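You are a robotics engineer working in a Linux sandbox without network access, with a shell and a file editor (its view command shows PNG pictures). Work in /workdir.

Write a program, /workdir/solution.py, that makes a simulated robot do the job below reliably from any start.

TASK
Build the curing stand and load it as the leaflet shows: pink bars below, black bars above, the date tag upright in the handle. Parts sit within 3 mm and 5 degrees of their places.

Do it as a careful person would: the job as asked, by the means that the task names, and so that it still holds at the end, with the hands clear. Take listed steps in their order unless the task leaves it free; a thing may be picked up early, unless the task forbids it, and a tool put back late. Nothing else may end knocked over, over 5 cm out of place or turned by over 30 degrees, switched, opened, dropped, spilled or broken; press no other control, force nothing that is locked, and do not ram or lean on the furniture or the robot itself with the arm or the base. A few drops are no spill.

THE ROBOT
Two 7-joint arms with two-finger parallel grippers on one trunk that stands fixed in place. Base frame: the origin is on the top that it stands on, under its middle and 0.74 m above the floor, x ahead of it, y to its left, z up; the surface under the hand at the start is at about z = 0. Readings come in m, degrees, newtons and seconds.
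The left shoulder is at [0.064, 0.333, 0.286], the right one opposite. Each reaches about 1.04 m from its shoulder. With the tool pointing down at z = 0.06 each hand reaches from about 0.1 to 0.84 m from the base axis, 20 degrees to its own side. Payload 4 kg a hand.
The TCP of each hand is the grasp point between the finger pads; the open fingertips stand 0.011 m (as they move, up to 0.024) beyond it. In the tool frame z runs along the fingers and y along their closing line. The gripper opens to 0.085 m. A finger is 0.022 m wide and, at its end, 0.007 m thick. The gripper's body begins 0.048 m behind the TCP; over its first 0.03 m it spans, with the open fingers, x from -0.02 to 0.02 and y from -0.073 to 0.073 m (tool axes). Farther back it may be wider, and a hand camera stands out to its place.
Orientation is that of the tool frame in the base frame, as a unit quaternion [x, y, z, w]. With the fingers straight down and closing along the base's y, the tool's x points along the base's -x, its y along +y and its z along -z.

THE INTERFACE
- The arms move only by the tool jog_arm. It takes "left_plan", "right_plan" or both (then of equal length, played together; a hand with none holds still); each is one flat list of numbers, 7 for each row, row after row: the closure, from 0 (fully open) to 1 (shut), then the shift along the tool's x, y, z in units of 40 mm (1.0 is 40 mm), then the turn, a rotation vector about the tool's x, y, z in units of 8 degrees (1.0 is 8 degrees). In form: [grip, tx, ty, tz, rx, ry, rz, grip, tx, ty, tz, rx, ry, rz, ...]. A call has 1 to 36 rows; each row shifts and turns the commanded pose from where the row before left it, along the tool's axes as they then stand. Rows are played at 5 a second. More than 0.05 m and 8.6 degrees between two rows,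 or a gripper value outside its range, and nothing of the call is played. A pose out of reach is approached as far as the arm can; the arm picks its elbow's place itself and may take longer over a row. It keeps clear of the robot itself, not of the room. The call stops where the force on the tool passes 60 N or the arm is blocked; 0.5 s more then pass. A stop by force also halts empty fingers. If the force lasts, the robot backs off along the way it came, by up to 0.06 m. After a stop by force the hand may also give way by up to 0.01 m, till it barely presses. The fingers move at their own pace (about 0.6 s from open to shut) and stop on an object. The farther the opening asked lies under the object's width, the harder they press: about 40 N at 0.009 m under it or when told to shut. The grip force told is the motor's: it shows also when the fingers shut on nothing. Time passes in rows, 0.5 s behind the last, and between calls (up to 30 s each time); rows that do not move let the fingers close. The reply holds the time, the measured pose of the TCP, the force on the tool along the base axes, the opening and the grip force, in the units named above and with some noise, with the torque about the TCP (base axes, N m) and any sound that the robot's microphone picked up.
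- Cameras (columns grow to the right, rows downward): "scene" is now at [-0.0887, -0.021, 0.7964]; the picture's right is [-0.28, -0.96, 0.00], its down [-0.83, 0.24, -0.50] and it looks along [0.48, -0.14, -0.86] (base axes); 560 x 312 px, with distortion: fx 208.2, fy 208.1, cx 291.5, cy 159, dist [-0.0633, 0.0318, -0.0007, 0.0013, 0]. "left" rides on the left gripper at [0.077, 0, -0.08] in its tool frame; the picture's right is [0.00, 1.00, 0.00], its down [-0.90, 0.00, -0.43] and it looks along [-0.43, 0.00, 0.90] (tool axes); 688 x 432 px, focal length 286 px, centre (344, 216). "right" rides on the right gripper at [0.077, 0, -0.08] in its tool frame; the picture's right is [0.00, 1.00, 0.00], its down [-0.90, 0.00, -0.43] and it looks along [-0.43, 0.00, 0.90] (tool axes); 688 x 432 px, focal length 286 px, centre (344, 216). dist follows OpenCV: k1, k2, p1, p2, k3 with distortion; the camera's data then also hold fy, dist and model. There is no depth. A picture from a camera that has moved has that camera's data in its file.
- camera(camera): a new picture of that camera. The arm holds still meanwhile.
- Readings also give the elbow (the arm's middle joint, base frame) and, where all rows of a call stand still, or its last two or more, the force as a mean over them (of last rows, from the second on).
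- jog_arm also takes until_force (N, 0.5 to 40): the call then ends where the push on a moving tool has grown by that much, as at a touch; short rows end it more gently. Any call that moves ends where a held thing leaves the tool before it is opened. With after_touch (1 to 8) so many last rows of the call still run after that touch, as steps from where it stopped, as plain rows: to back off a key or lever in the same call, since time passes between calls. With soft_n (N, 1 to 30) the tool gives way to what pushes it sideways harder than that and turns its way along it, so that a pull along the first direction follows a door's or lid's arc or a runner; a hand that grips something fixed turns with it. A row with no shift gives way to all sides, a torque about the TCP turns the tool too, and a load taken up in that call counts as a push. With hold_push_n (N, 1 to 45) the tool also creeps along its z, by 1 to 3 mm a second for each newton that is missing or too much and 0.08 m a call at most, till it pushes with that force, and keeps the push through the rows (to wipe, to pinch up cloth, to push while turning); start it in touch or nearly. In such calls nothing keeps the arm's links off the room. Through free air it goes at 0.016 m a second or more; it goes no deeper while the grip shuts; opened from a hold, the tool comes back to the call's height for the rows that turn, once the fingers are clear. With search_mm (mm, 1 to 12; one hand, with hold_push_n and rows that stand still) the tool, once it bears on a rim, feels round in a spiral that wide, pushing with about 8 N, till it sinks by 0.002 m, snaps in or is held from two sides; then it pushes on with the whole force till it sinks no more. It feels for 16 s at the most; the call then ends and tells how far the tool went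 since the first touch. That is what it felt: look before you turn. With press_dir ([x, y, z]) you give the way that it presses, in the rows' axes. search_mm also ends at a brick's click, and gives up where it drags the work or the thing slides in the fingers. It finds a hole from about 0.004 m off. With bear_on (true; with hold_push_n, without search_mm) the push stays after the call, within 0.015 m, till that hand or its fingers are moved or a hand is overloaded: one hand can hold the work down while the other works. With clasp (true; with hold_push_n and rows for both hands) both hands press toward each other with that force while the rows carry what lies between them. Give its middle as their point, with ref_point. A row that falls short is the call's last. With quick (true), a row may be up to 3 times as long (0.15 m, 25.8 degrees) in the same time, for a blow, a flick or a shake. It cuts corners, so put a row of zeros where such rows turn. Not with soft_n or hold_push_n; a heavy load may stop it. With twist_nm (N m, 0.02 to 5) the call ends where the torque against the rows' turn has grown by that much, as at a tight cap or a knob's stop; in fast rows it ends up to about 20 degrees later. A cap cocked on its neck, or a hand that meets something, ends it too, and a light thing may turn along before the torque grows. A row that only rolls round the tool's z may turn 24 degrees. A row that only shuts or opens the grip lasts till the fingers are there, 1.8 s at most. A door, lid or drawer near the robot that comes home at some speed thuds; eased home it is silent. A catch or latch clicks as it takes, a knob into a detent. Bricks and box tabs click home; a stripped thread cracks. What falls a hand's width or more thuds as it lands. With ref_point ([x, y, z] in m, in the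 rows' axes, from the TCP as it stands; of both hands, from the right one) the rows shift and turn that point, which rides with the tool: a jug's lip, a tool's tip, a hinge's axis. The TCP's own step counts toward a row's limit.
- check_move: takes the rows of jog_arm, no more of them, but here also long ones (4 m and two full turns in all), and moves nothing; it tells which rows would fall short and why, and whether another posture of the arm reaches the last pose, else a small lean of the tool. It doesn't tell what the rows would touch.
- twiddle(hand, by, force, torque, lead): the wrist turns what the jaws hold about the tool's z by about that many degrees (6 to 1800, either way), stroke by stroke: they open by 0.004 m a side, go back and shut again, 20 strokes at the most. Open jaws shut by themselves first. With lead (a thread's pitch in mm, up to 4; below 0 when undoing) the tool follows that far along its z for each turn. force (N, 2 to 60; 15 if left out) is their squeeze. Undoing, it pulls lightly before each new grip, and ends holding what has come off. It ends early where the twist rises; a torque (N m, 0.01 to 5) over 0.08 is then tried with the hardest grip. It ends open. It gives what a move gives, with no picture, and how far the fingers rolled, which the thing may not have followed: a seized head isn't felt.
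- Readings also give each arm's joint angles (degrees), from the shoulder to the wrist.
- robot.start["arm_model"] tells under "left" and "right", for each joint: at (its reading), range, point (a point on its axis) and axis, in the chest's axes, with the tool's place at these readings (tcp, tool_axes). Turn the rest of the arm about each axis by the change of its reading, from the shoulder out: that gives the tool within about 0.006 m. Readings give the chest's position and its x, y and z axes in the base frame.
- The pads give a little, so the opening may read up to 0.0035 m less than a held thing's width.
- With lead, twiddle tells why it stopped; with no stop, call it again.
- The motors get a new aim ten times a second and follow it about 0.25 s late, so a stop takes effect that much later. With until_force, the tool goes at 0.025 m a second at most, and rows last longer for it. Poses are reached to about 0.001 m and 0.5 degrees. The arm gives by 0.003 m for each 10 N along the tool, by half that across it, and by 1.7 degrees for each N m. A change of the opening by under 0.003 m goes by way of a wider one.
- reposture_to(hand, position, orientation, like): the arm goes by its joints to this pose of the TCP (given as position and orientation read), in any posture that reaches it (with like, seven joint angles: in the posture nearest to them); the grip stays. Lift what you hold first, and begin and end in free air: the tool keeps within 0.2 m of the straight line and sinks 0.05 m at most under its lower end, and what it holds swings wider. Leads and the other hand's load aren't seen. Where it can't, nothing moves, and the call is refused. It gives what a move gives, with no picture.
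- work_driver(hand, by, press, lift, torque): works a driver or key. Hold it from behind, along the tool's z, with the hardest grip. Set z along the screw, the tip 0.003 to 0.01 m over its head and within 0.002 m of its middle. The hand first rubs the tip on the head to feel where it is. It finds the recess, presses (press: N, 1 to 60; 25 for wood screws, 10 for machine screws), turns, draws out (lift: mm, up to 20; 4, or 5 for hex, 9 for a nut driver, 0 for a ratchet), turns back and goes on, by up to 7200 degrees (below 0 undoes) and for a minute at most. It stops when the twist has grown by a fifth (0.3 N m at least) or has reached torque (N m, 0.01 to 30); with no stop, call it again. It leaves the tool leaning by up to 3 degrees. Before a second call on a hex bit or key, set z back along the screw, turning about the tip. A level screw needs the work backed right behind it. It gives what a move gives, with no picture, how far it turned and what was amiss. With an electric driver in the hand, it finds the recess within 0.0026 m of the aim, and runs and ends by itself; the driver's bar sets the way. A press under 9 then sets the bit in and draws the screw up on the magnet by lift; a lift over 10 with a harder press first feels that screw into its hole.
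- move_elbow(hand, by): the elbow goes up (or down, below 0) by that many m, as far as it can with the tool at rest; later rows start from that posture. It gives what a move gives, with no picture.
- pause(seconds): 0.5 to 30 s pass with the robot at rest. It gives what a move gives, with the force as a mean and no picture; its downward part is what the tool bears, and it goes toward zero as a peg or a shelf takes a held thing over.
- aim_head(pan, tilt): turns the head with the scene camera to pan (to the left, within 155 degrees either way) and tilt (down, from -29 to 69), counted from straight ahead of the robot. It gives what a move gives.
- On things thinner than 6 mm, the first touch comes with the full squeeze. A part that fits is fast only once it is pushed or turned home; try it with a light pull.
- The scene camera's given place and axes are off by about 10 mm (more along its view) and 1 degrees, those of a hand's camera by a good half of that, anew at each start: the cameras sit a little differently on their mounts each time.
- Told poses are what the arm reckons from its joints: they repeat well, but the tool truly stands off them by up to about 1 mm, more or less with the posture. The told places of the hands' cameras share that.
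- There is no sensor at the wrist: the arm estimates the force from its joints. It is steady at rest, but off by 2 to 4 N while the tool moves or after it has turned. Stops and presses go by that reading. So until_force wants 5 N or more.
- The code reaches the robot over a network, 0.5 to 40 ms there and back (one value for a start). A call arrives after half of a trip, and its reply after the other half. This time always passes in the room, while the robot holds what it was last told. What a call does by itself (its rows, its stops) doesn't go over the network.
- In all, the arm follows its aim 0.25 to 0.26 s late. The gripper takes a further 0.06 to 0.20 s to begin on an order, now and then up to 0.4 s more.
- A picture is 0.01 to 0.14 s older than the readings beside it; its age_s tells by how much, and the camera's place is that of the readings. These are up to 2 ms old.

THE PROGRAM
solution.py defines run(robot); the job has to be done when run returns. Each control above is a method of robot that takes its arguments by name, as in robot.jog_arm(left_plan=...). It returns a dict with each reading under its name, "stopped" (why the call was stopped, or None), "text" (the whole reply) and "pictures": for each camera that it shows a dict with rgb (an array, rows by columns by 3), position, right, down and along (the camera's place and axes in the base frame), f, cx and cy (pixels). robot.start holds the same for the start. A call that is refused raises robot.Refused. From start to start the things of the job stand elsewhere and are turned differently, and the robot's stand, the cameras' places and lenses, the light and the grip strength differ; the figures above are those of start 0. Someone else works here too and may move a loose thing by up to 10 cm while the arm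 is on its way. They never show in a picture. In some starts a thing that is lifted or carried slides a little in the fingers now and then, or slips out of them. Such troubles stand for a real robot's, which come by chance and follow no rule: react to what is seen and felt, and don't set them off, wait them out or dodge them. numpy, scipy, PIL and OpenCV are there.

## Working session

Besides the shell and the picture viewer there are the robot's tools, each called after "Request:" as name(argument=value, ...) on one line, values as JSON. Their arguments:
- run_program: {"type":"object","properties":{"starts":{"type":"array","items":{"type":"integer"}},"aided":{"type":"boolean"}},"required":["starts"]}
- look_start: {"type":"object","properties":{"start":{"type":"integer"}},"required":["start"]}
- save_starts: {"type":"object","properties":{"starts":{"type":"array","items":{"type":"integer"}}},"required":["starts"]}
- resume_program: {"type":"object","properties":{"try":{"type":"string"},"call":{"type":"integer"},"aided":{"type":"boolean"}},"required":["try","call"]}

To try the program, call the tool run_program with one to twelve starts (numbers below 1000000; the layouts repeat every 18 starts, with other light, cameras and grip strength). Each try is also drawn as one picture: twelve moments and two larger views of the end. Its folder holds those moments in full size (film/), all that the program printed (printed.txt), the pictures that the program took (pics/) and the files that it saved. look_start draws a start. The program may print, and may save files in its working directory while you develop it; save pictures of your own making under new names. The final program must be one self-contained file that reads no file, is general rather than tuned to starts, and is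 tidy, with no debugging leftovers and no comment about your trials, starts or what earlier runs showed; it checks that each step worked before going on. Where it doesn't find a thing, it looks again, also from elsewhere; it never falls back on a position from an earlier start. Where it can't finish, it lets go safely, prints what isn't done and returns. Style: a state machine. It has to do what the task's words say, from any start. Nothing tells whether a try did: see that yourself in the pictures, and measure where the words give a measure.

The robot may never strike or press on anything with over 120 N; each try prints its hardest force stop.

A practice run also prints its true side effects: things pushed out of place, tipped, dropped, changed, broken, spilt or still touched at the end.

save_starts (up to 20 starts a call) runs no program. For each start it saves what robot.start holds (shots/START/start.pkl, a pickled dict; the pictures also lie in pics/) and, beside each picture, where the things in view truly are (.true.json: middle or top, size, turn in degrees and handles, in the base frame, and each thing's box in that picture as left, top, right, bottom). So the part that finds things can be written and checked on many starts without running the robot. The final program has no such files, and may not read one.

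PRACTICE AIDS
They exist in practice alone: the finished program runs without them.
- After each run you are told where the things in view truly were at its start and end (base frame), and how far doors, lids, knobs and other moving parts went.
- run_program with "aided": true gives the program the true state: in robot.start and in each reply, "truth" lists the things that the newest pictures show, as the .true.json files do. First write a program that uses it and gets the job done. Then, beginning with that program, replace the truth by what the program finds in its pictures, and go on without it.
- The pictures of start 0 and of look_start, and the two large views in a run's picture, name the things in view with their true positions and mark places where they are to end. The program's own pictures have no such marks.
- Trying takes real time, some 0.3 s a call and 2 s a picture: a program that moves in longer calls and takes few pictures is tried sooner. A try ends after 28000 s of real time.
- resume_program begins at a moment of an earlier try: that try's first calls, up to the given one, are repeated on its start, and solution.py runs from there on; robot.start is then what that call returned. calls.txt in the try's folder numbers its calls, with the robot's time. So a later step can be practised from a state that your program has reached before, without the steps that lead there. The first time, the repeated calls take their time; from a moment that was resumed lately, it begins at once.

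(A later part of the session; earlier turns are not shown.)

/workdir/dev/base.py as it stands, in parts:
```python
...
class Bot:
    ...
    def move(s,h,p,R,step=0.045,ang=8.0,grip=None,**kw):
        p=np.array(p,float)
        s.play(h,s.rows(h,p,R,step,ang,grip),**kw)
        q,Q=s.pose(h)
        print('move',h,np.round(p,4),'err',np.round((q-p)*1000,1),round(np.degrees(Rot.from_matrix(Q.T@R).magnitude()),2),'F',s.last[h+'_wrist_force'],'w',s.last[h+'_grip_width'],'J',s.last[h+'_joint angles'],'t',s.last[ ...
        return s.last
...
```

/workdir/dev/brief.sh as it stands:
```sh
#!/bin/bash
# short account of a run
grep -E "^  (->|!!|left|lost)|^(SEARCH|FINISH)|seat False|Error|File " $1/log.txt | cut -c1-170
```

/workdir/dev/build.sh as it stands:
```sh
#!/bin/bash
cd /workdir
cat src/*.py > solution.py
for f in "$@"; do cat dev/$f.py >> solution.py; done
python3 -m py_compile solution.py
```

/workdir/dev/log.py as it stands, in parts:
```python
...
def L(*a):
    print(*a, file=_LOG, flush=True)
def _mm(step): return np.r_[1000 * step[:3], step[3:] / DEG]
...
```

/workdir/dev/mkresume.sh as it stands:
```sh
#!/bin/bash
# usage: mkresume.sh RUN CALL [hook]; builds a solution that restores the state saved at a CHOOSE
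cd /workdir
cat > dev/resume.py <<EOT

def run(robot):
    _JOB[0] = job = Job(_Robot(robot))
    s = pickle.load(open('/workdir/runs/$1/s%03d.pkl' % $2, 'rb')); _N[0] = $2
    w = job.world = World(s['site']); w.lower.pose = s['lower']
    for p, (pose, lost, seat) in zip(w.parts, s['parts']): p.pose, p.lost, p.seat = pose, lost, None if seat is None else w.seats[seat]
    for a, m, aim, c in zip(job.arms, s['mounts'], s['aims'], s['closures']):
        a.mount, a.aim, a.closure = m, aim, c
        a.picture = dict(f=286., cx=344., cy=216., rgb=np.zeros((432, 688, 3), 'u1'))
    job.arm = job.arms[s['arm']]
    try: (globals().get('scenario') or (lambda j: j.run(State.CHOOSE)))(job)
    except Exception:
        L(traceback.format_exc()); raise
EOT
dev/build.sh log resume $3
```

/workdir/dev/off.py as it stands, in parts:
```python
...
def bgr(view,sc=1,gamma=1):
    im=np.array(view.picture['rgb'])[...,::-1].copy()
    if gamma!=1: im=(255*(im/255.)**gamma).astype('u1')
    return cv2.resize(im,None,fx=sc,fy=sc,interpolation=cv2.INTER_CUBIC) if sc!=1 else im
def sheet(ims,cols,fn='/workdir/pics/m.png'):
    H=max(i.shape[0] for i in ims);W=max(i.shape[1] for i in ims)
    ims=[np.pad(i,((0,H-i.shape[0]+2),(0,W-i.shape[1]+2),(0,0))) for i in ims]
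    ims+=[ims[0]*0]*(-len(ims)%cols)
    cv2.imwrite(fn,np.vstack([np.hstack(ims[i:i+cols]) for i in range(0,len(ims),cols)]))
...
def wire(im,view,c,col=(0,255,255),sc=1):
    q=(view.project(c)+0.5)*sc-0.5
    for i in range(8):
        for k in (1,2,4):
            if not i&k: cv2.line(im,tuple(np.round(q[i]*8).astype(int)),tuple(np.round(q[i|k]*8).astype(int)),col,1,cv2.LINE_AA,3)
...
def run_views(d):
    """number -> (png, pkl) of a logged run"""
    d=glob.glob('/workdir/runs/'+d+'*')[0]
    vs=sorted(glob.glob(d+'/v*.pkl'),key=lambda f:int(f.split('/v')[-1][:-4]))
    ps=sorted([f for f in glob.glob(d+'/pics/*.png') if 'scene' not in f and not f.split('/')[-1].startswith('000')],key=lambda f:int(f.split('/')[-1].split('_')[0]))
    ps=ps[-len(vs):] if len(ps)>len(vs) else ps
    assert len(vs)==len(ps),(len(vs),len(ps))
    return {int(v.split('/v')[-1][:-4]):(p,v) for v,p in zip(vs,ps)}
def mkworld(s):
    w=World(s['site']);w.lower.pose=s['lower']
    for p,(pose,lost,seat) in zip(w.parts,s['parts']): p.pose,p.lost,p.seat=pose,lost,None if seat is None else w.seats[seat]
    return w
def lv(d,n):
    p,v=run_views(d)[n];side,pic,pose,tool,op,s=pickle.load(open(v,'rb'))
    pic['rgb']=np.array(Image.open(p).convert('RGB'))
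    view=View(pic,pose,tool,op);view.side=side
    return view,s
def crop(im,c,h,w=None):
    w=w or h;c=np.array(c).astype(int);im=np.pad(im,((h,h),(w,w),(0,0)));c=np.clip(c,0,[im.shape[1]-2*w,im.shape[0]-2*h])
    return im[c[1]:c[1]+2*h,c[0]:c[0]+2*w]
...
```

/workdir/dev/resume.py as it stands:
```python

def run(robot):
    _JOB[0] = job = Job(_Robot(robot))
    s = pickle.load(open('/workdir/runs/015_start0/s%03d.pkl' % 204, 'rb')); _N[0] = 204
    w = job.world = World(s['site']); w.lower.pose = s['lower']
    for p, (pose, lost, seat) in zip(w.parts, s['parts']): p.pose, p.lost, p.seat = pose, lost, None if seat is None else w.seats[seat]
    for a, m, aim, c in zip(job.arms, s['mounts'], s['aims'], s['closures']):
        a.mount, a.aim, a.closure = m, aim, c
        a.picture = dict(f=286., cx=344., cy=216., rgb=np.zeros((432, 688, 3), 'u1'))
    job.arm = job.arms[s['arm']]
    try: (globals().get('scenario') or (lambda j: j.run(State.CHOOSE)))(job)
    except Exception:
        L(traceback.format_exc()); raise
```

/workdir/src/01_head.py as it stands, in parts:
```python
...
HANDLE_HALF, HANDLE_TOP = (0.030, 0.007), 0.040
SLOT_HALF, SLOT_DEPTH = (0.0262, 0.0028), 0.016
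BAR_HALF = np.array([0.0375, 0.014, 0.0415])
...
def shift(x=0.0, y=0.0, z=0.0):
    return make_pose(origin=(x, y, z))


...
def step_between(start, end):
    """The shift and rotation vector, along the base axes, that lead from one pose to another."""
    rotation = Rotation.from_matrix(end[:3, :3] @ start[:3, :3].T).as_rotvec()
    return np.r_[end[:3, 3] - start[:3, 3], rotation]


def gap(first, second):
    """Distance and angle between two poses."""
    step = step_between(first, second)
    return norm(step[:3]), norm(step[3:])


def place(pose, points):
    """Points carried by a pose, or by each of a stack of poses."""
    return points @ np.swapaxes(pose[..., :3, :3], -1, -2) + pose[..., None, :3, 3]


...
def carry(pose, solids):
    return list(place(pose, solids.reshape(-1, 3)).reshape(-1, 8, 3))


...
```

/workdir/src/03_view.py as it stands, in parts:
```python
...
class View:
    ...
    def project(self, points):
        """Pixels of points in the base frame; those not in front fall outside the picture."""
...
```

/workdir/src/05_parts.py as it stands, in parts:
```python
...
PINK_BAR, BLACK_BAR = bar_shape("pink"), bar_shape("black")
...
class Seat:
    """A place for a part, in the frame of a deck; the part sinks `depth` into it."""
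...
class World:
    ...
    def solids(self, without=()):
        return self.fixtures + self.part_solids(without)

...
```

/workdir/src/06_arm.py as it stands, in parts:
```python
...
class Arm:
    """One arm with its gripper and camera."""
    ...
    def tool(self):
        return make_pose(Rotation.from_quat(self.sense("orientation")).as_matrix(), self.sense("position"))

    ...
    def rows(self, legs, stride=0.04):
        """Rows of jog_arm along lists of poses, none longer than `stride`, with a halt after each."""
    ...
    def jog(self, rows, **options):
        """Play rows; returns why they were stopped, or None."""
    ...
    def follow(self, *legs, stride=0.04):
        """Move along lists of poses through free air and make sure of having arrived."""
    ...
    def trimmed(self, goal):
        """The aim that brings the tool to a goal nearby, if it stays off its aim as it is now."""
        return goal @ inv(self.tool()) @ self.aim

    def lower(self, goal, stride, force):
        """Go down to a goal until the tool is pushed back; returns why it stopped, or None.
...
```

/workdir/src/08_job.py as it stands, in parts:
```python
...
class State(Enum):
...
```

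```bash
cd /workdir && grep -n "black bar 13 right" runs/017_start1/log.txt; awk '/-> black bar 13 right/{f=1} f{print} /-> date tag/{if(f) exit}' runs/017_start1/log.txt | cut -c1-220
```

```text
898:  -> black bar 13 right cost 0.6 lean 0 width 28 depth 6 from [ 462.46 -410.07   49.92] to [ 443.73 -123.93  181.41] cpu 0.4
  -> black bar 13 right cost 0.6 lean 0 width 28 depth 6 from [ 462.46 -410.07   49.92] to [ 443.73 -123.93  181.41] cpu 0.4
APPROACH (#470)
   #471 899s jog_arm l rows=36  p=[268.8 693.3 330. ] F=[-2. -0.  2.] w=83.2 g=0 J=[-38  16  30  86  -8  81   8]
   #472 900s jog_arm l rows=2  p=[268.8 693.3 329.9] F=[-2. -0.  2.] w=83.2 g=0 J=[-38  16  30  86  -8  81   8]
   #473 904s jog_arm r rows=16  p=[ 461.2 -409.3  135.8] F=[-1.  0.  0.] w=85.1 g=0 J=[  -2   26   14  108   -8   47 -100]
   #474 look right
      fit black bar s=0.70 n=103 d [ 0.58  1.09 -0.42 -0.74  0.1  -0.02] sig [0.35 0.44 0.77 0.55 0.52 0.49] at [ 463.04 -408.98   49.5 ]
GRASP (#474)
   #475 906s jog_arm r rows=6  p=[ 462.1 -408.2  136. ] F=[-2.  2.  1.] w=85.1 g=0 J=[  -1   26   14  108   -8   47 -101]
   #476 907s jog_arm r rows=3  p=[ 462.1 -408.2  136. ] F=[-2.  1.  1.] w=50.6 g=0 J=[  -1   26   14  108   -8   47 -101]
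   #477 908s jog_arm r rows=3  p=[ 461.7 -408.1  121.1] F=[-0. -0. -1.] w=50.6 g=0 J=[  -1   28   14  110   -8   44 -100]
   #478 911s jog_arm r rows=9 {'until_force': 12} p=[ 462.8 -408.9   84. ] F=[-1.  1.  2.] w=50.6 g=0 J=[ -2  32  13 111 -10  38 -99]
   #479 912s jog_arm r rows=3  p=[ 463.1 -409.    84.1] F=[0. 2. 2.] w=28.2 g=38 J=[ -2  32  13 112 -10  37 -99]
   #480 look right
      fit black bar s=0.64 n=67 d [-0.06  0.11 -0.77 -0.04  0.09  0.05] sig [0.35 0.21 0.57 0.35 0.31 0.31] at [ 463.06 -409.32   50.38]
   #481 914s jog_arm r rows=6  p=[ 463.1 -409.3  113.6] F=[-2.  1. -4.] w=28.2 g=39 J=[  -2   28   12  110   -8   42 -101]
CARRY (#481)
   #482 919s jog_arm r rows=22  p=[ 442.  -124.1  263.1] F=[-0.  0. -0.] w=28.2 g=39 J=[ 15  21 -18  91   6  70 -34]
ALIGN (#482)
   #483 look right
      fit black bar s=0.74 n=68 d [-0.52  0.11  0.27 -0.15 -0.41  0.1 ] sig [0.51 0.21 0.48 0.33 0.47 0.29] at [ 441.28 -124.17  229.1 ]
      fit upper deck s=0.69 n=229 d [-0.68 -0.36 -0.1   0.03  0.01  0.14] sig [0.22 0.21 0.43 0.2  0.21 0.16] at [442.8  -29.31 145.78]
   #484 921s jog_arm r rows=6  p=[ 441.5 -125.1  234. ] F=[-1.  1.  0.] w=28.2 g=39 J=[ 14  22 -19  95   8  64 -35]
   #485 look right
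      fit black bar s=0.77 n=68 d [-0.06  0.07  0.07 -0.16 -0.07  0.  ] sig [0.43 0.19 0.43 0.3  0.47 0.27] at [ 441.01 -125.25  199.92]
      fit upper deck s=0.65 n=187 d [ 0.22 -0.1   0.09 -0.   -0.    0.14] sig [0.21 0.23 0.37 0.21 0.22 0.16] at [443.03 -29.41 145.86]
   #486 922s jog_arm r rows=3  p=[ 443.8 -124.2  225.9] F=[-1.  1.  1.] w=28.2 g=39 J=[ 14  23 -19  95   8  63 -35]
INSERT (#486)
   #487 924s jog_arm r rows=9 {'until_force': 14} p=[ 445.  -123.7  217.3] F=[-0. -0. -2.] w=28.2 g=39 J=[ 15  23 -19  97   9  60 -36] STOP stopped in row 9 (right hand): the force on the tool changed by as much as was a
  left [ 1.43  0.62  1.87 -0.01 -1.05 -0.1 ]
RELEASE (#487)
   #488 926s jog_arm r rows=3  p=[ 445.  -123.6  217.2] F=[-0. -1. -2.] w=36.5 g=0 J=[ 15  23 -19  97   9  60 -36]
   #489 928s jog_arm r rows=7  p=[ 444.4 -123.8  256.7] F=[ 2.  0. -4.] w=36.5 g=0 J=[ 15  20 -19  92   8  67 -35]
CHECK (#489)
   #490 930s jog_arm r rows=7  p=[ 444.4 -124.5  263. ] F=[ 1. -0. -2.] w=36.5 g=0 J=[ 15  21 -19  90   7  70 -34]
   #491 932s jog_arm r rows=3  p=[ 444.4 -124.5  263. ] F=[ 1.  0. -2.] w=85.1 g=0 J=[ 15  21 -19  90   7  70 -34]
   #492 look right
      fit upper deck s=0.69 n=242 d [-0.32 -0.12 -0.02 -0.    0.02 -0.12] sig [0.21 0.21 0.42 0.2  0.21 0.14] at [442.71 -29.53 145.84]
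      fit black bar s=0.63 n=94 d [ 1.72  0.74  0.13 -0.18 -0.09  0.2 ] sig [0.78 0.48 0.85 0.77 1.07 0.51] at [ 444.96 -123.79  181.46]
      fit black bar s=0.71 n=98 d [-1.13 -0.03 -0.29  0.1   0.05 -0.73] sig [0.53 0.5  0.79 0.63 0.57 0.48] at [442.77 -74.65 180.3 ]
      fit black bar s=0.79 n=97 d [-0.31  0.95  0.03  0.22  0.17 -0.11] sig [0.42 1.04 0.7  0.64 0.46 0.56] at [443.04  16.18 180.55]
  seat True lost False
CHOOSE (#492)
  -> date tag 1 left cost 0.9 lean 0 width 4 depth 16 from [ 249.16 -277.23   36.41] to [442.78 -29.53 192.34] cpu 0.2
```

```bash
cd /workdir && awk '/-> date tag/{f=1} f{print}' runs/017_start1/log.txt | cut -c1-200 | (head -60; echo ...; tail -32)
```

```text
  -> date tag 1 left cost 0.9 lean 0 width 4 depth 16 from [ 249.16 -277.23   36.41] to [442.78 -29.53 192.34] cpu 0.2
APPROACH (#492)
   #493 937s jog_arm r rows=22  p=[ 269.5 -693.6  330.6] F=[ 2.  0. -2.] w=85.1 g=0 J=[-49  15  15  85  -4  81   4]
   #494 945s jog_arm l rows=36  p=[ 248.5 -277.9  133.9] F=[-2.  2.  2.] w=83.2 g=0 J=[ 67  54 -15  54  13  73  11]
   #495 947s jog_arm l rows=2  p=[ 247.3 -277.8  134.4] F=[-1.  2.  2.] w=83.2 g=0 J=[ 67  54 -15  54  13  73  10]
   #496 look left
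      fit date tag s=0.77 n=76 d [ 0.23 -0.26 -0.15 -0.03  0.1   0.28] sig [0.42 1.   1.39 1.08 1.   0.68] at [ 249.39 -277.49   36.27]
GRASP (#496)
   #497 948s jog_arm l rows=6  p=[ 247.6 -277.8  134.6] F=[-1.  2.  2.] w=83.2 g=0 J=[ 67  54 -15  54  13  73  10]
   #498 950s jog_arm l rows=3  p=[ 247.5 -277.8  134.5] F=[-1.  2.  2.] w=25.6 g=0 J=[ 67  54 -15  54  13  73  10]
   #499 952s jog_arm l rows=5  p=[ 248.7 -277.1   89.7] F=[-1.  0.  4.] w=25.6 g=0 J=[ 67  57 -15  58  14  67  10]
   #500 954s jog_arm l rows=8 {'until_force': 12} p=[ 248.7 -277.6   59.7] F=[ 1.  1. -1.] w=25.6 g=0 J=[ 66  59 -15  59  14  64  10]
   #501 956s jog_arm l rows=3  p=[ 249.1 -277.5   59.6] F=[ 2.  1. -0.] w=3.8 g=35 J=[ 66  59 -15  59  14  64  10]
   #502 look left
      fit date tag s=0.57 n=22 d [ 0.3  -0.03  0.    0.01 -0.03 -0.02] sig [3.21 0.29 4.   0.45 3.99 0.43] at [ 249.1  -277.85   36.1 ]
   #503 957s jog_arm l rows=6  p=[ 248.6 -278.2   89.4] F=[ 2.  2. -3.] w=3.8 g=35 J=[ 66  57 -15  57  13  68  10]
CARRY (#503)
   #504 962s jog_arm l rows=18  p=[440.3 -29.7 256.4] F=[-1.  1. -2.] w=3.8 g=36 J=[ 47  31   7  74  -4  75 -41]
ALIGN (#504)
   #505 look left
      fit date tag s=0.58 n=30 d [ 0.36 -0.04 -0.02 -0.01 -0.03 -0.04] sig [2.92 0.28 3.99 0.44 3.89 0.43] at [441.03 -29.68 232.92]
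      fit upper deck s=0.51 n=209 d [ 1.1   0.11  0.27 -0.03  0.   -0.16] sig [0.23 0.24 0.42 0.16 0.22 0.15] at [443.81 -29.42 146.11]
   #506 963s jog_arm l rows=5  p=[439.3 -29.5 243.6] F=[-0.  1.  0.] w=3.8 g=34 J=[ 47  32   7  75  -4  73 -41]
   #507 look left
      fit date tag s=0.64 n=29 d [-0.8   0.08 -0.53 -0.02 -0.23  0.04] sig [1.66 0.26 3.54 0.43 3.76 0.42] at [439.23 -29.56 220.64]
      fit upper deck s=0.49 n=201 d [ 1.09  0.38  0.13 -0.03  0.   -0.15] sig [0.22 0.23 0.38 0.15 0.22 0.15] at [443.8  -29.14 145.97]
   #508 965s jog_arm l rows=3  p=[443.5 -30.1 236.4] F=[-1. -0.  0.] w=3.8 g=35 J=[ 47  33   7  75  -4  73 -41]
INSERT (#508)
   #509 968s jog_arm l rows=13 {'until_force': 14} p=[443.3 -29.7 220.1] F=[ 1. -1.  0.] w=3.8 g=34 J=[ 47  33   7  78  -4  70 -40] STOP stopped in row 12 (left hand): the force on the tool changed by
   #510 969s jog_arm l rows=6  p=[442.2 -28.9 251.6] F=[ 2.  0. -1.] w=3.8 g=35 J=[ 47  32   7  74  -3  75 -41]
  left MISS
ALIGN (#510)
   #511 look left
      fit date tag s=0.66 n=28 d [-0.22  0.06 -0.23 -0.04 -0.    0.03] sig [1.7  0.26 3.56 0.43 3.77 0.43] at [441.98 -28.94 228.87]
      fit upper deck s=0.47 n=200 d [ 0.3   0.33  0.32 -0.05 -0.   -0.14] sig [0.22 0.25 0.41 0.16 0.22 0.11] at [443.01 -29.2  146.16]
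   #512 971s jog_arm l rows=5  p=[442.6 -29.1 242.9] F=[ 1.  1. -2.] w=3.8 g=35 J=[ 47  32   7  75  -3  73 -41]
   #513 look left
      fit date tag s=0.77 n=29 d [0.14 0.04 0.26 0.   0.05 0.02] sig [1.63 0.25 3.52 0.42 3.71 0.42] at [442.51 -29.17 219.91]
      fit upper deck s=0.49 n=193 d [ 0.44  0.34  0.14 -0.03  0.   -0.16] sig [0.2  0.26 0.39 0.16 0.22 0.11] at [443.15 -29.19 145.98]
   #514 972s jog_arm l rows=3  p=[442.7 -29.9 235.9] F=[ 0.  1. -1.] w=3.8 g=35 J=[ 47  32   7  76  -4  72 -41]
INSERT (#514)
   #515 975s jog_arm l rows=13 {'until_force': 14} p=[443.4 -29.7 219.9] F=[-1. -0.  0.] w=3.8 g=35 J=[ 47  33   6  77  -4  70 -40] STOP stopped in row 13 (left hand): the force on the tool changed by
   #516 977s jog_arm l rows=6  p=[443.2 -29.7 251.5] F=[ 1.  1. -0.] w=3.8 g=35 J=[ 47  32   6  74  -4  75 -41]
  left MISS
ALIGN (#516)
   #517 look left
      fit date tag s=0.51 n=29 d [-0.01 -0.03  0.06 -0.02  0.01 -0.02] sig [1.7  0.28 3.57 0.45 3.86 0.43] at [443.03 -29.86 228.45]
      fit date tag s=0.39 n=19 d [-0.2  -0.05 -0.1   0.01 -0.01 -0.04] sig [3.74 0.3  3.58 0.44 4.   0.44] at [431.4  -29.88 230.88]
      fit date tag s=0.08 n=21 d [ 0.12  0.02 -0.   -0.01  0.02  0.01] sig [3.97 0.39 4.   0.46 4.01 0.46] at [435.15 -29.94 230.5 ]
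      fit date tag s=0.46 n=21 d [ 0.55  0.08  0.05 -0.01  0.15  0.05] sig [2.11 0.31 2.2  0.45 3.88 0.43] at [439.02 -29.98 230.69]
      fit date tag s=0.03 n=36 d [ 0.58  0.03  0.22  0.   -0.04  0.02] sig [3.71 0.39 3.93 0.46 3.95 0.46] at [432.2  -30.01 218.57]
      fit date tag s=0.51 n=33 d [3.43 0.22 0.73 0.01 0.25 0.12] sig [1.76 0.29 3.61 0.44 3.83 0.43] at [438.48 -30.17 217.77]
      fit date tag s=0.32 n=26 d [-0.65  0.06 -0.53  0.02 -0.09  0.03] sig [1.68 0.37 3.58 0.46 3.98 0.45] at [437.84 -30.   219.27]
      fit date tag s=0.51 n=38 d [-1.35 -0.2  -0.03 -0.03 -0.09 -0.12] sig [1.63 0.27 3.35 0.42 1.97 0.42] at [446.25 -29.66 230.84]
      fit date tag s=0.21 n=36 d [-1.05 -0.11 -0.11 -0.03  0.15 -0.06] sig [1.6  0.33 3.53 0.45 2.15 0.44] at [449.97 -29.74 230.64]
      fit date tag s=0.23 n=34 d [-0.3   0.   -0.12 -0.    0.2  -0.  ] sig [1.41 0.31 3.53 0.45 1.98 0.44] at [454.16 -29.83 230.88]
      fit date tag s=0.37 n=44 d [-1.29 -0.19 -0.02 -0.07 -0.12 -0.11] sig [1.83 0.27 3.61 0.42 3.1  0.43] at [446.33 -29.72 218.83]
      fit date tag s=0.30 n=42 d [-1.97 -0.17 -0.32 -0.04 -0.34 -0.08] sig [2.06 0.3  3.77 0.43 3.89 0.44] at [449.08 -29.72 218.84]
      fit date tag s=0.25 n=40 d [-3.26  0.   -0.99  0.03 -0.62  0.01] sig [1.68 0.29 3.51 0.42 3.59 0.44] at [451.23 -29.88 219.75]
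      fit upper deck s=0.47 n=200 d [ 0.47  0.23  0.26 -0.03 -0.   -0.18] sig [0.22 0.26 0.41 0.16 0.22 0.11] at [443.18 -29.3  146.1 ]
...
RECOVER (#552)
REROUTE (#552)
CARRY (#552)
   #553 1023s jog_arm l rows=6  p=[443.4 -29.2 257.1] F=[-0.  0.  0.] w=3.8 g=35 J=[ 46  32   5  72  -3  77 -41]
ALIGN (#553)
   #554 look left
      fit date tag s=0.75 n=28 d [-0.38  0.03  0.16 -0.02  0.23  0.02] sig [1.74 0.25 3.55 0.43 3.8  0.42] at [441.86 -29.32 232.81]
      fit upper deck s=0.53 n=207 d [ 0.62 -0.08  0.3  -0.05  0.   -0.17] sig [0.2  0.23 0.42 0.16 0.22 0.11] at [443.33 -29.61 146.14]
   #555 1025s jog_arm l rows=5  p=[444.4 -29.1 244.7] F=[-2.  1. -0.] w=3.8 g=35 J=[ 46  33   5  73  -3  75 -41]
   #556 look left
      fit date tag s=0.82 n=28 d [ 0.11 -0.03  0.39  0.04  0.03 -0.02] sig [1.63 0.24 3.52 0.42 3.73 0.42] at [442.96 -29.17 220.03]
      fit upper deck s=0.53 n=197 d [-0.13  0.09 -0.05 -0.02  0.01 -0.01] sig [0.18 0.22 0.39 0.15 0.22 0.1 ] at [443.2  -29.52 146.1 ]
   #557 1026s jog_arm l rows=3  p=[444.4 -28.5 238.2] F=[-0.  1. -1.] w=3.8 g=34 J=[ 45  33   5  75  -3  73 -40]
INSERT (#557)
   #558 1029s jog_arm l rows=13 {'until_force': 14} p=[444.6 -29.9 219.9] F=[-2. -0.  2.] w=3.8 g=35 J=[ 46  33   5  77  -3  70 -41] STOP stopped in row 13 (left hand): the force on the tool changed b
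  left [ 0.19 -0.82  2.62 -0.33 -0.68  0.04]
RELEASE (#558)
   #559 1030s jog_arm l rows=3  p=[444.6 -29.9 219.9] F=[-1. -1.  1.] w=12.2 g=0 J=[ 46  33   5  77  -3  70 -41]
   #560 1032s jog_arm l rows=7  p=[444.8 -30.5 260. ] F=[0. 2. 1.] w=12.2 g=0 J=[ 46  32   5  72  -3  76 -41]
CHECK (#560)
   #561 1034s jog_arm l rows=7  p=[444.7 -29.4 262.1] F=[ 0. -2.  2.] w=12.2 g=0 J=[ 45  32   5  72  -3  77 -41]
   #562 1036s jog_arm l rows=3  p=[444.7 -29.7 261.7] F=[-0. -1.  2.] w=85.1 g=0 J=[ 45  32   5  72  -3  77 -41]
   #563 look left
      fit upper deck s=0.57 n=231 d [ 0.18 -0.24  0.07 -0.03 -0.    0.01] sig [0.19 0.19 0.41 0.15 0.21 0.12] at [443.38 -29.76 146.16]
      fit date tag s=0.83 n=74 d [-1.25 -0.84  0.08  0.08 -0.1  -0.04] sig [1.13 0.35 1.45 0.88 1.12 0.55] at [442.21 -30.53 192.74]
      fit black bar s=0.72 n=85 d [ 0.83 -0.11 -0.31 -0.11  0.21  0.68] sig [0.52 1.09 0.93 0.8  0.52 0.59] at [443.46  65.88 180.24]
      fit black bar s=0.76 n=99 d [-0.3  -1.25  0.05 -0.38  0.01  0.24] sig [0.55 0.48 0.73 0.58 0.56 0.44] at [443.6  -75.87 180.64]
      fit black bar s=0.73 n=99 d [ 0.16 -0.21 -0.04  0.18  0.47 -0.56] sig [0.63 0.43 0.77 0.54 0.65 0.42] at [443.5   15.02 180.48]
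  seat True lost False
CHOOSE (#563)
FINISH (#563)
   #564 1042s jog_arm l rows=27  p=[270.7 693.2 329.7] F=[ 1. -0. -0.] w=85.1 g=0 J=[-36  16  33  85  -9  81   9]
```

```bash
cd /workdir && cat > dev/t_x.py <<'E'
from off import *
ims=[]
for n in (485,492,563):
    v,s=lv('017_start1',n);w=mkworld(s)
    im=bgr(v,3,0.6)
    p=w.parts[13]
    pose=w.seats[9].pose
    wire(im,v,place(pose,BLACK_BAR.solids[0]),sc=3)
    ims.append(crop(im,v.project(pose[:3,3])*3,300,280))
sheet(ims,3)
E
cd dev && python3 t_x.py; ls /workdir/runs/017_start1/film; cat /workdir/runs/017_start1/printed.txt | tail -30
```

```text
00_0s.png
01_44s.png
02_81s.png
03_133s.png
04_191s.png
05_268s.png
06_333s.png
07_468s.png
08_646s.png
09_798s.png
10_937s.png
11_1043s.png
approach: the right arm finds no way
approach: the right arm finds no way
grasp: the fingers met something on their way to the black bar
insert: the date tag does not go into its place
doneTraceback (most recent call last):
  File "/workdir/dev/t_x.py", line 4, in <module>
    v,s=lv('017_start1',n);w=mkworld(s)
        ~~^^^^^^^^^^^^^^^^
  File "/workdir/dev/off.py", line 54, in lv
    p,v=run_views(d)[n];side,pic,pose,tool,op,s=pickle.load(open(v,'rb'))
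        ~~~~~~~~~~~~^^^
KeyError: 485
```

View /workdir/pics/m.png

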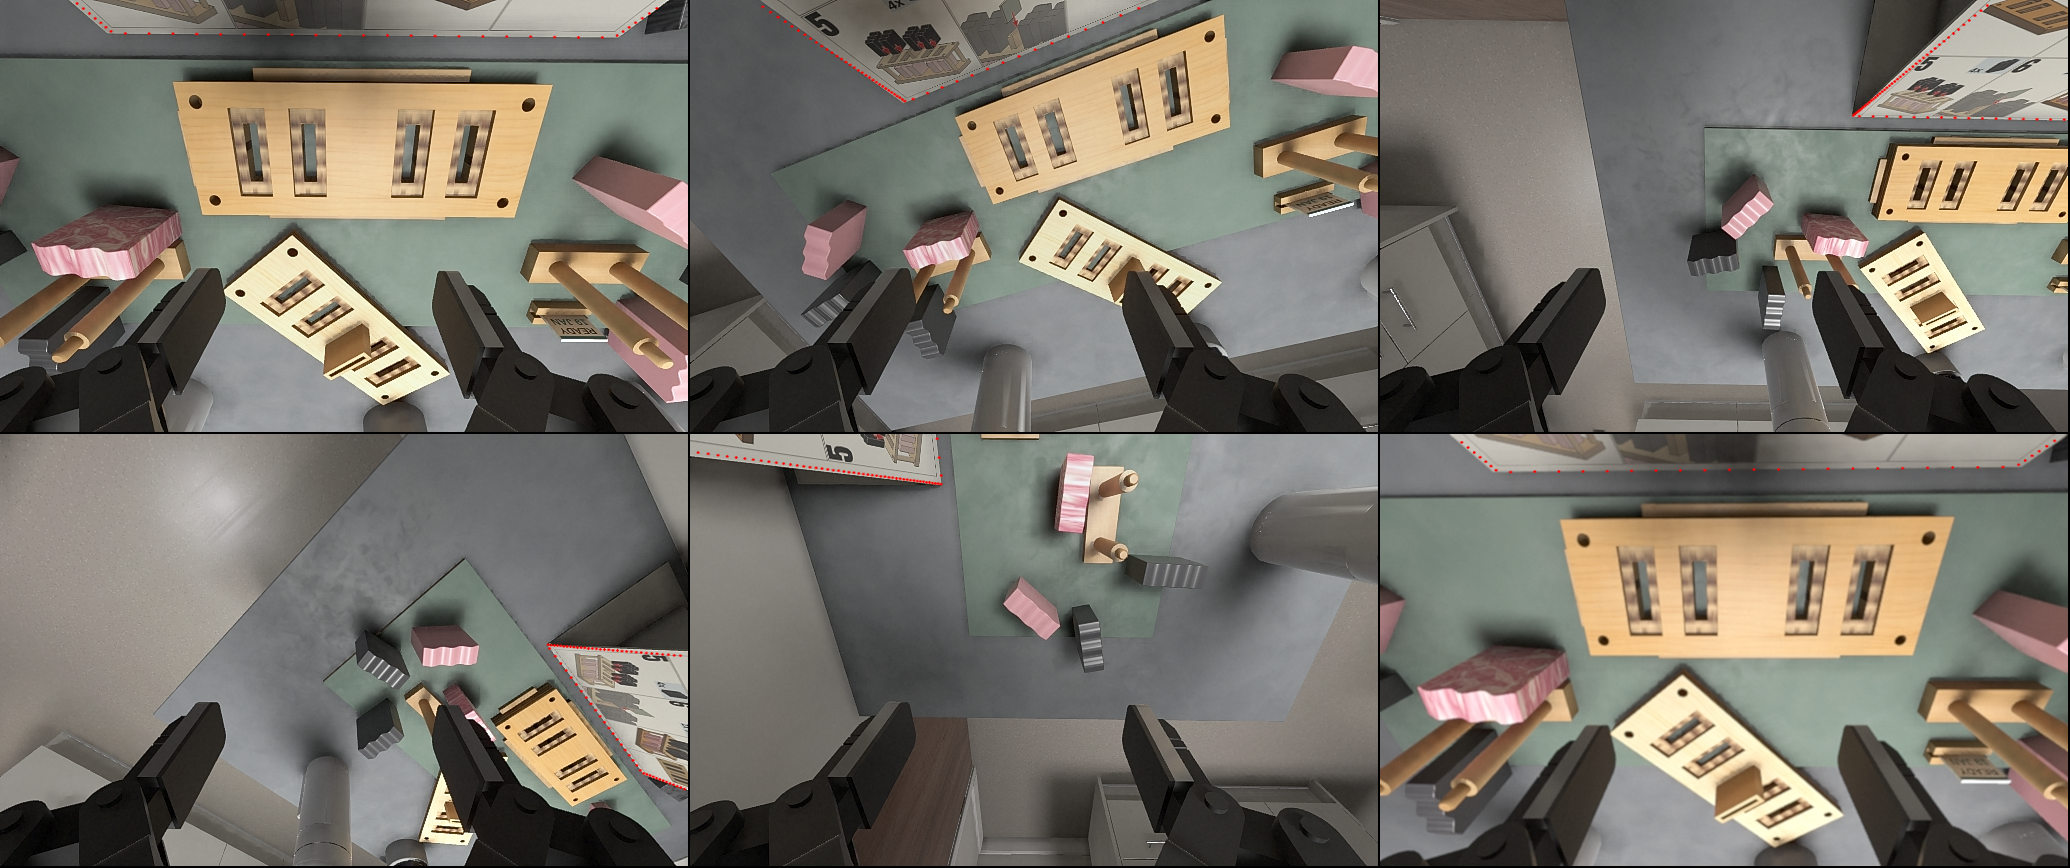

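View /workdir/runs/017_start1/film.png

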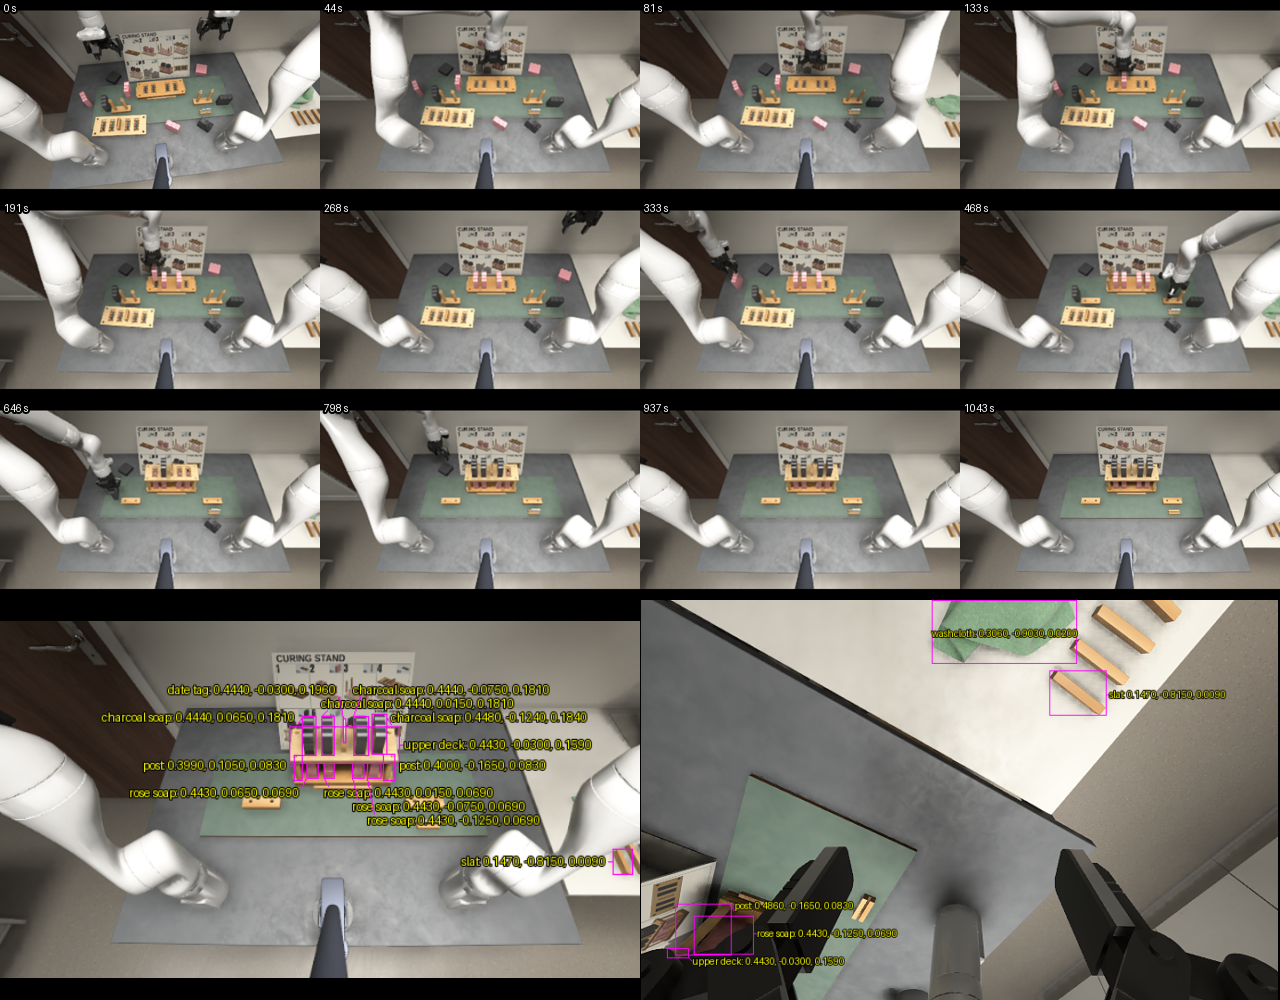

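```bash
cd /workdir && ls runs/017_start1/v*.pkl | wc -l; ls runs/017_start1/v*.pkl | tail -3; ls runs/017_start1/pics/*.png | wc -l; ls runs/017_start1/pics | tail -4; ls runs/017_start1 | wc -l; grep -c " look " runs/017_start1/log.txt; du -sh runs; df -h /workdir | tail -1
```

```text
156
runs/017_start1/v554.pkl
runs/017_start1/v556.pkl
runs/017_start1/v563.pkl
160
609_left.json
609_left.png
616_left.json
616_left.png
196
156
616M	runs
/dev/vda        252G  2.1G   80G   3% /
```

```bash
cd /workdir && ls runs/017_start1/v*.pkl | sed 's/.*\/v//' | tr '\n' ' ' | cut -c500-1500; ls runs/017_start1/pics/*.png | sed 's/.*\///' | tr '\n' ' ' | tail -c 600; tail -5 runs/017_start1/calls.txt; ls -d runs/017_start1*
```

```text
.pkl 230.pkl 232.pkl 234.pkl 238.pkl 244.pkl 247.pkl 249.pkl 256.pkl 258.pkl 264.pkl 267.pkl 269.pkl 276.pkl 280.pkl 286.pkl 290.pkl 292.pkl 299.pkl 302.pkl 308.pkl 311.pkl 313.pkl 320.pkl 322.pkl 326.pkl 328.pkl 330.pkl 332.pkl 336.pkl 342.pkl 345.pkl 347.pkl 354.pkl 356.pkl 360.pkl 362.pkl 364.pkl 366.pkl 370.pkl 374.pkl 376.pkl 378.pkl 380.pkl 384.pkl 390.pkl 393.pkl 395.pkl 402.pkl 405.pkl 407.pkl 409.pkl 411.pkl 414.pkl 422.pkl 424.pkl 426.pkl 428.pkl 430.pkl 436.pkl 440.pkl 442.pkl 449.pkl 451.pkl 457.pkl 461.pkl 463.pkl 470.pkl 474.pkl 480.pkl 483.pkl 485.pkl 492.pkl 496.pkl 502.pkl 505.pkl 507.pkl 511.pkl 513.pkl 517.pkl 519.pkl 523.pkl 525.pkl 529.pkl 531.pkl 535.pkl 537.pkl 541.pkl 543.pkl 547.pkl 549.pkl 554.pkl 556.pkl 563.pkl 
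t.png 453_right.png 455_right.png 457_right.png 459_right.png 463_left.png 471_left.png 473_left.png 475_left.png 477_left.png 479_left.png 485_left.png 490_left.png 492_left.png 499_left.png 501_left.png 507_left.png 511_left.png 513_left.png 521_left.png 525_right.png 531_right.png 534_right.png 536_right.png 543_right.png 548_left.png 554_left.png 557_left.png 559_left.png 563_left.png 565_left.png 569_left.png 571_left.png 575_left.png 578_left.png 582_left.png 584_left.png 588_left.png 590_left.png 594_left.png 596_left.png 600_left.png 602_left.png 607_left.png 609_left.png 616_left.png 560 1032.5 s jog_arm
561 1034.5 s jog_arm
562 1036.2 s jog_arm
563 1036.3 s camera
564 1042.5 s jog_arm
runs/017_start1
runs/017_start10
```

```bash
cd /workdir && sed -i "s#glob.glob('/workdir/runs/'+d+'\*')\[0\]#sorted(glob.glob('/workdir/runs/'+d+'*'))[0]#g" dev/off.py && cd dev && python3 t_x.py
```

```text
(no output)
```

View /workdir/pics/m.png

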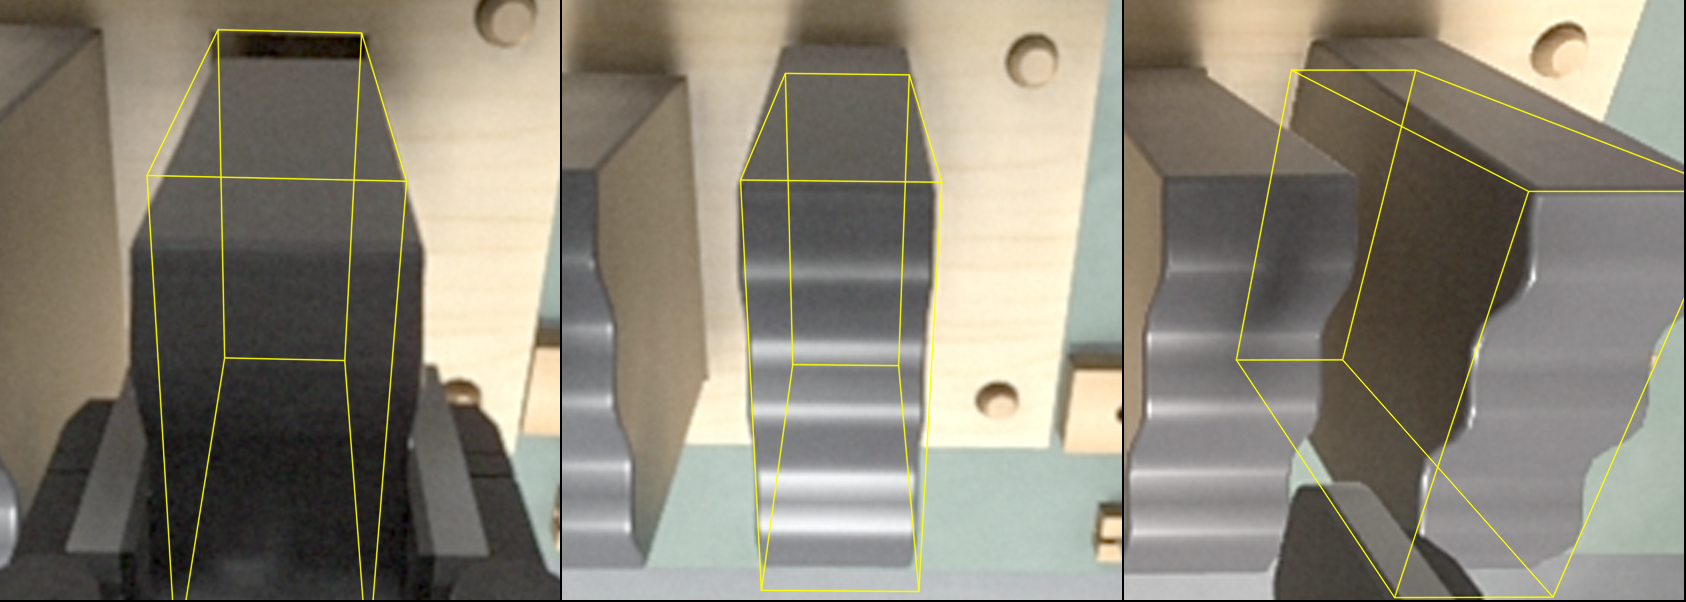

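```bash
cd /workdir && dev/brief.sh runs/017_start7 | head -36 | cut -c1-150; dev/brief.sh runs/017_start3 | grep -E "left \[|->" | cut -c1-70 | paste - - | cut -c1-140
```

```text
  lost [] cpu 10.7
  -> pink bar 6 right cost 0.0 lean 0 width 28 depth 6 from [ 480.99 -265.98   51.47] to [441.72 -24.97  68.5 ] cpu 1.5
  left [-0.21 -0.42 -0.92  0.02  0.03 -0.18]
  -> pink bar 12 right cost 0.6 lean 0 width 28 depth 6 from [237.53 224.32  50.72] to [441.56  65.01  68.88] cpu 1.0
  left [-0.25  0.11 -0.83  0.07 -0.15  0.04]
  -> pink bar 9 right cost 1.1 lean 0 width 28 depth 6 from [ 317.71 -338.83   51.62] to [441.56 -75.02  69.19] cpu 0.6
  left [-0.13  0.27 -0.97  0.15  0.03  0.03]
  -> pink bar 3 left cost 0.6 lean 0 width 28 depth 6 from [538.46 522.65  41.36] to [441.63 115.37  69.1 ] cpu 0.3
  left [-0.18 -0.39 -0.9   0.34 -0.2   0.38]
  -> post 5 left cost 0.2 lean 0 width 18 depth 16 from [321.82 234.52  77.6 ] to [485.03 154.92  83.3 ] cpu 1.5
  left [ 1.18 -0.4  -0.49 -0.03  0.01  0.39]
  lost ['upper deck']
SEARCH (#144)
  lost [] cpu 2.2
  -> post 2 left cost 0.3 lean 0 width 18 depth 16 from [321.72 299.68  77.28] to [398.99 154.92  83.47] cpu 1.1
  left [ 0.5   0.11 -0.68  0.06 -0.08 -0.12]
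  -> post 8 right cost 0.1 lean 0 width 18 depth 16 from [ 321.45 -195.12   78.02] to [ 485.09 -115.41   83.96] cpu 0.6
  left [ 0.38  0.28 -1.48 -0.15  0.06  0.1 ]
  -> post 11 right cost 0.2 lean 0 width 18 depth 16 from [ 321.53 -260.12   78.18] to [ 399.15 -115.05   84.33] cpu 0.3
  left [ 0.34  1.13 -1.72 -0.14  0.21 -0.18]
  -> upper deck 0 right cost 0.0 lean 0 width 14 depth 16 from [239.66  45.46  21.48] to [441.66  20.42 146.04] cpu 0.2
  left [ 0.7   0.89  0.03  0.11 -0.03 -0.01]
  -> black bar 4 right cost 0.0 lean 0 width 28 depth 6 from [ 462.11 -392.59   50.74] to [442.56 -74.11 182.15] cpu 1.5
  left [ 0.43  0.77 -2.18 -0.11 -0.56  0.21]
  -> black bar 7 left cost 0.2 lean 0 width 28 depth 6 from [446.25 250.98  50.62] to [442.91 115.55 181.14] cpu 1.1
  left [ 0.26 -0.44 -0.92  0.1  -0.48  0.38]
  -> black bar 10 left cost 1.4 lean 15 width 28 depth 6 from [261.34 347.68  50.8 ] to [443.22 -25.01 181.51] cpu 0.7
  left [-0.01 -1.25  0.37 -0.23 -0.64 -0.04]
  -> black bar 13 left cost 3.1 lean 105 width 75 depth 0 from [ 159.07 -257.68   15.02] to [521.22 520.1   14.  ] cpu 1.7
  left [ 1.28 -0.19 -0.32 -0.03 -0.1   0.06]
  seat False lost False
  -> black bar 13 left cost 2.4 lean 60 width 75 depth 0 from [522.05 519.69  13.55] to [461.42 300.04  50.5 ] cpu 0.9
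  left [-0.65  0.15  0.34 -0.21 -0.08  0.13]
  seat False lost False
  -> black bar 13 left cost 0.6 lean 0 width 28 depth 6 from [460.83 300.09  50.2 ] to [442.44  65.42 181.23] cpu 0.4
  left [ 0.13 -0.23 -1.25  0.07 -0.15 -0.32]
  -> pink bar 9 right cost 0.0 lean 0 width 28 depth 6 from [ 408.47 -	  left [-0.36  0.53 -0.4  -0.14  0.1   0.07]
  -> pink bar 6 left cost 0.0 lean 0 width 28 depth 6 from [413.15 432	  left [-0.01 -0.25 -0.34  0.1  -0.36 -0.15]
  -> pink bar 12 left cost 0.9 lean 0 width 28 depth 6 from [ 231.49 -	  left [ 0.39  0.1  -0.01  0.3  -0.37  0.43]
  -> pink bar 3 left cost 1.4 lean 0 width 75 depth 6 from [367.2  294	  left [ 0.54 -0.4  -0.63 -0.23  0.19  0.35]
  -> post 5 left cost 0.3 lean 0 width 18 depth 16 from [322.21 285.08	  left [ 0.18 -0.28  0.13  0.06  0.16 -0.13]
  -> post 2 left cost 0.3 lean 0 width 18 depth 16 from [322.04 350.12	  left [ 0.9  -0.59 -0.55  0.28  0.02  0.11]
  -> post 8 right cost 0.1 lean 0 width 18 depth 16 from [ 322.07 -145	  left [ 0.41 -0.07 -1.35 -0.02 -0.07  0.43]
  -> post 11 left cost 0.6 lean 0 width 18 depth 16 from [ 322.18 -210	  left [ 0.64 -0.96 -0.18 -0.05 -0.04  0.09]
  -> upper deck 0 right cost 0.3 lean 0 width 14 depth 16 from [210.99	  left [ 0.72  0.9   0.29  0.11 -0.05  0.05]
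  -> black bar 4 right cost 0.3 lean 0 width 28 depth 6 from [ 332.3  	  left [ 0.96  1.28 -0.74 -0.03 -0.03  0.22]
  -> black bar 7 left cost 0.1 lean 0 width 28 depth 6 from [332.09 47	  left [ 0.7  -0.61 -0.88  0.21 -0.77 -0.03]
  -> black bar 10 left cost 1.0 lean 15 width 28 depth 6 from [239.83 	  left [ 3.07 -1.3   1.16 -0.34 -0.44 -0.21]
  -> black bar 13 left cost 9.1 lean 135 width 75 depth 0 from [ 586.8	  left [ 0.02  0.58 -0.3  -0.27 -0.04 -0.21]
  -> black bar 13 left cost 2.4 lean 60 width 75 depth 0 from [502.87 	  left [-0.66  0.12  0.65 -0.03 -0.05  0.16]
  -> black bar 13 left cost 0.2 lean 0 width 28 depth 6 from [462.38 4	  left [ 0.58 -0.56 -1.07  0.05 -0.37  0.07]
  -> black bar 10 left cost 1.1 lean 0 width 75 depth 6 from [442.99  	  left [ 0.89 -0.16 -1.57 -0.02  0.41 -0.17]
  -> date tag 1 left cost 0.2 lean 0 width 4 depth 16 from [ 249.5  -1	  left [ 1.   -1.18  2.38 -0.32 -0.1   0.07]
```

```bash
cd /workdir && cat >> dev/log.py <<'E'
_jog = Arm.jog
def _jg(self, rows, **o):
    before = self.aim
    r = _jog(self, rows, **o)
    if r is None: L('      err', _mm(step_between(self.aim, self.tool())), 'moved', _mm(step_between(before, self.aim))[:3])
    return r
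Arm.jog = _jg
E
sed -i 's/SLOT_HALF, SLOT_DEPTH = (0.0262, 0.0028), 0.016/SLOT_HALF, SLOT_DEPTH = (0.0262, 0.0028), 0.012/' src/01_head.py
cat > dev/h_desc.py <<'E'

def scenario(job):
    # take one black bar, then try many descents in free air above the pockets
    st = State.CHOOSE
    while st is not State.ALIGN: st = getattr(job, st.name.lower())()
    arm = job.arm
    for seat in job.world.seats[9:13]:
        job.move.seat = Seat(seat.shape, seat.host, seat.offset @ min(seat.shape.symmetries, key=lambda s: gap(seat.pose @ s, job.move.seat.pose)[1]), seat.depth)
        job.carry()
        goal = shift(z=0.015) @ job.move.seat.pose @ inv(job.held)
        L('SEAT')
        near = shift(z=0.018) @ goal
        arm.follow([near], stride=0.02); L('  E near', _mm(step_between(near, arm.tool())))
        pre = shift(z=0.011) @ goal
        arm.follow([arm.trimmed(pre)]); L('  E pre', _mm(step_between(pre, arm.tool())))
        g = shift(z=0.006) @ goal
        arm.lower(g, 0.0025, 14); L('  E rim', _mm(step_between(g, arm.tool())))
        for k in range(3):
            g = shift(z=-0.002) @ g
            arm.jog(arm.rows([[shift(z=-0.002) @ arm.aim]], 0.0025), until_force=14); L('  E on', _mm(step_between(g, arm.tool())))
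E
dev/mkresume.sh 017_start1 299 h_desc
```

```text
(no output)
```

Request:
resume_program(try="017_start1", call=299)

```text
start 1: the program ran to its end; ended at 625 s after 39 calls; force stops 0; side effects: cs bar6 is still touched; picture: runs/018_start1/film.png
truly, at the start (base frame, m): upper deck middle [0.221, 0.223, 0.035], turned 86.0 degrees; post middle [0.322, 0.185, 0.077], turned -90.0 degrees; post middle [0.322, 0.25, 0.077], turned -90.0 degrees; post middle [0.322, -0.245, 0.077], turned -90.0 degrees; post middle [0.322, -0.31, 0.077], turned -90.0 degrees; rose soap middle [0.437, 0.175, 0.051], turned 0.0 degrees; rose soap middle [0.17, -0.072, 0.042], turned 56.0 degrees; rose soap middle [0.404, 0.434, 0.042], turned -151.0 degrees; rose soap middle [0.577, -0.331, 0.014], turned 71.0 degrees; charcoal soap middle [0.162, -0.249, 0.042], turned -133.0 degrees; charcoal soap middle [0.578, 0.284, 0.014], turned 58.0 degrees; charcoal soap middle [0.299, -0.399, 0.051], turned 87.0 degrees; charcoal soap middle [0.356, 0.304, 0.051], turned 8.0 degrees; date tag middle [0.25, -0.277, 0.036], turned -90.0 degrees; lower deck middle [0.442, -0.03, 0.021], turned -90.0 degrees; leaflet middle [0.632, -0.03, 0.133], turned -90.0 degrees
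truly, at the end (base frame, m): upper deck middle [0.443, -0.029, 0.159], turned -90.0 degrees; post middle [0.485, 0.105, 0.083], turned 0.0 degrees; post middle [0.399, 0.105, 0.083], turned 60.0 degrees; post middle [0.399, -0.165, 0.083], turned -60.0 degrees; rose soap middle [0.443, 0.015, 0.069], turned 0.0 degrees; rose soap middle [0.443, -0.075, 0.069], turned -180.0 degrees; rose soap middle [0.443, 0.065, 0.069], turned -180.0 degrees; rose soap middle [0.443, -0.125, 0.069], turned 180.0 degrees; charcoal soap middle [0.162, -0.249, 0.042], turned -133.0 degrees; charcoal soap middle [0.578, 0.284, 0.014], turned 58.0 degrees; charcoal soap middle [0.444, 0.066, 0.199], turned 0.0 degrees; charcoal soap middle [0.356, 0.304, 0.051], turned 8.0 degrees; date tag middle [0.25, -0.277, 0.036], turned -90.0 degrees; lower deck middle [0.442, -0.03, 0.021], turned -90.0 degrees; curing stand board middle [0.367, -0.03, 0.014], turned -90.0 degrees; leaflet middle [0.632, -0.03, 0.133], turned -90.0 degrees
```

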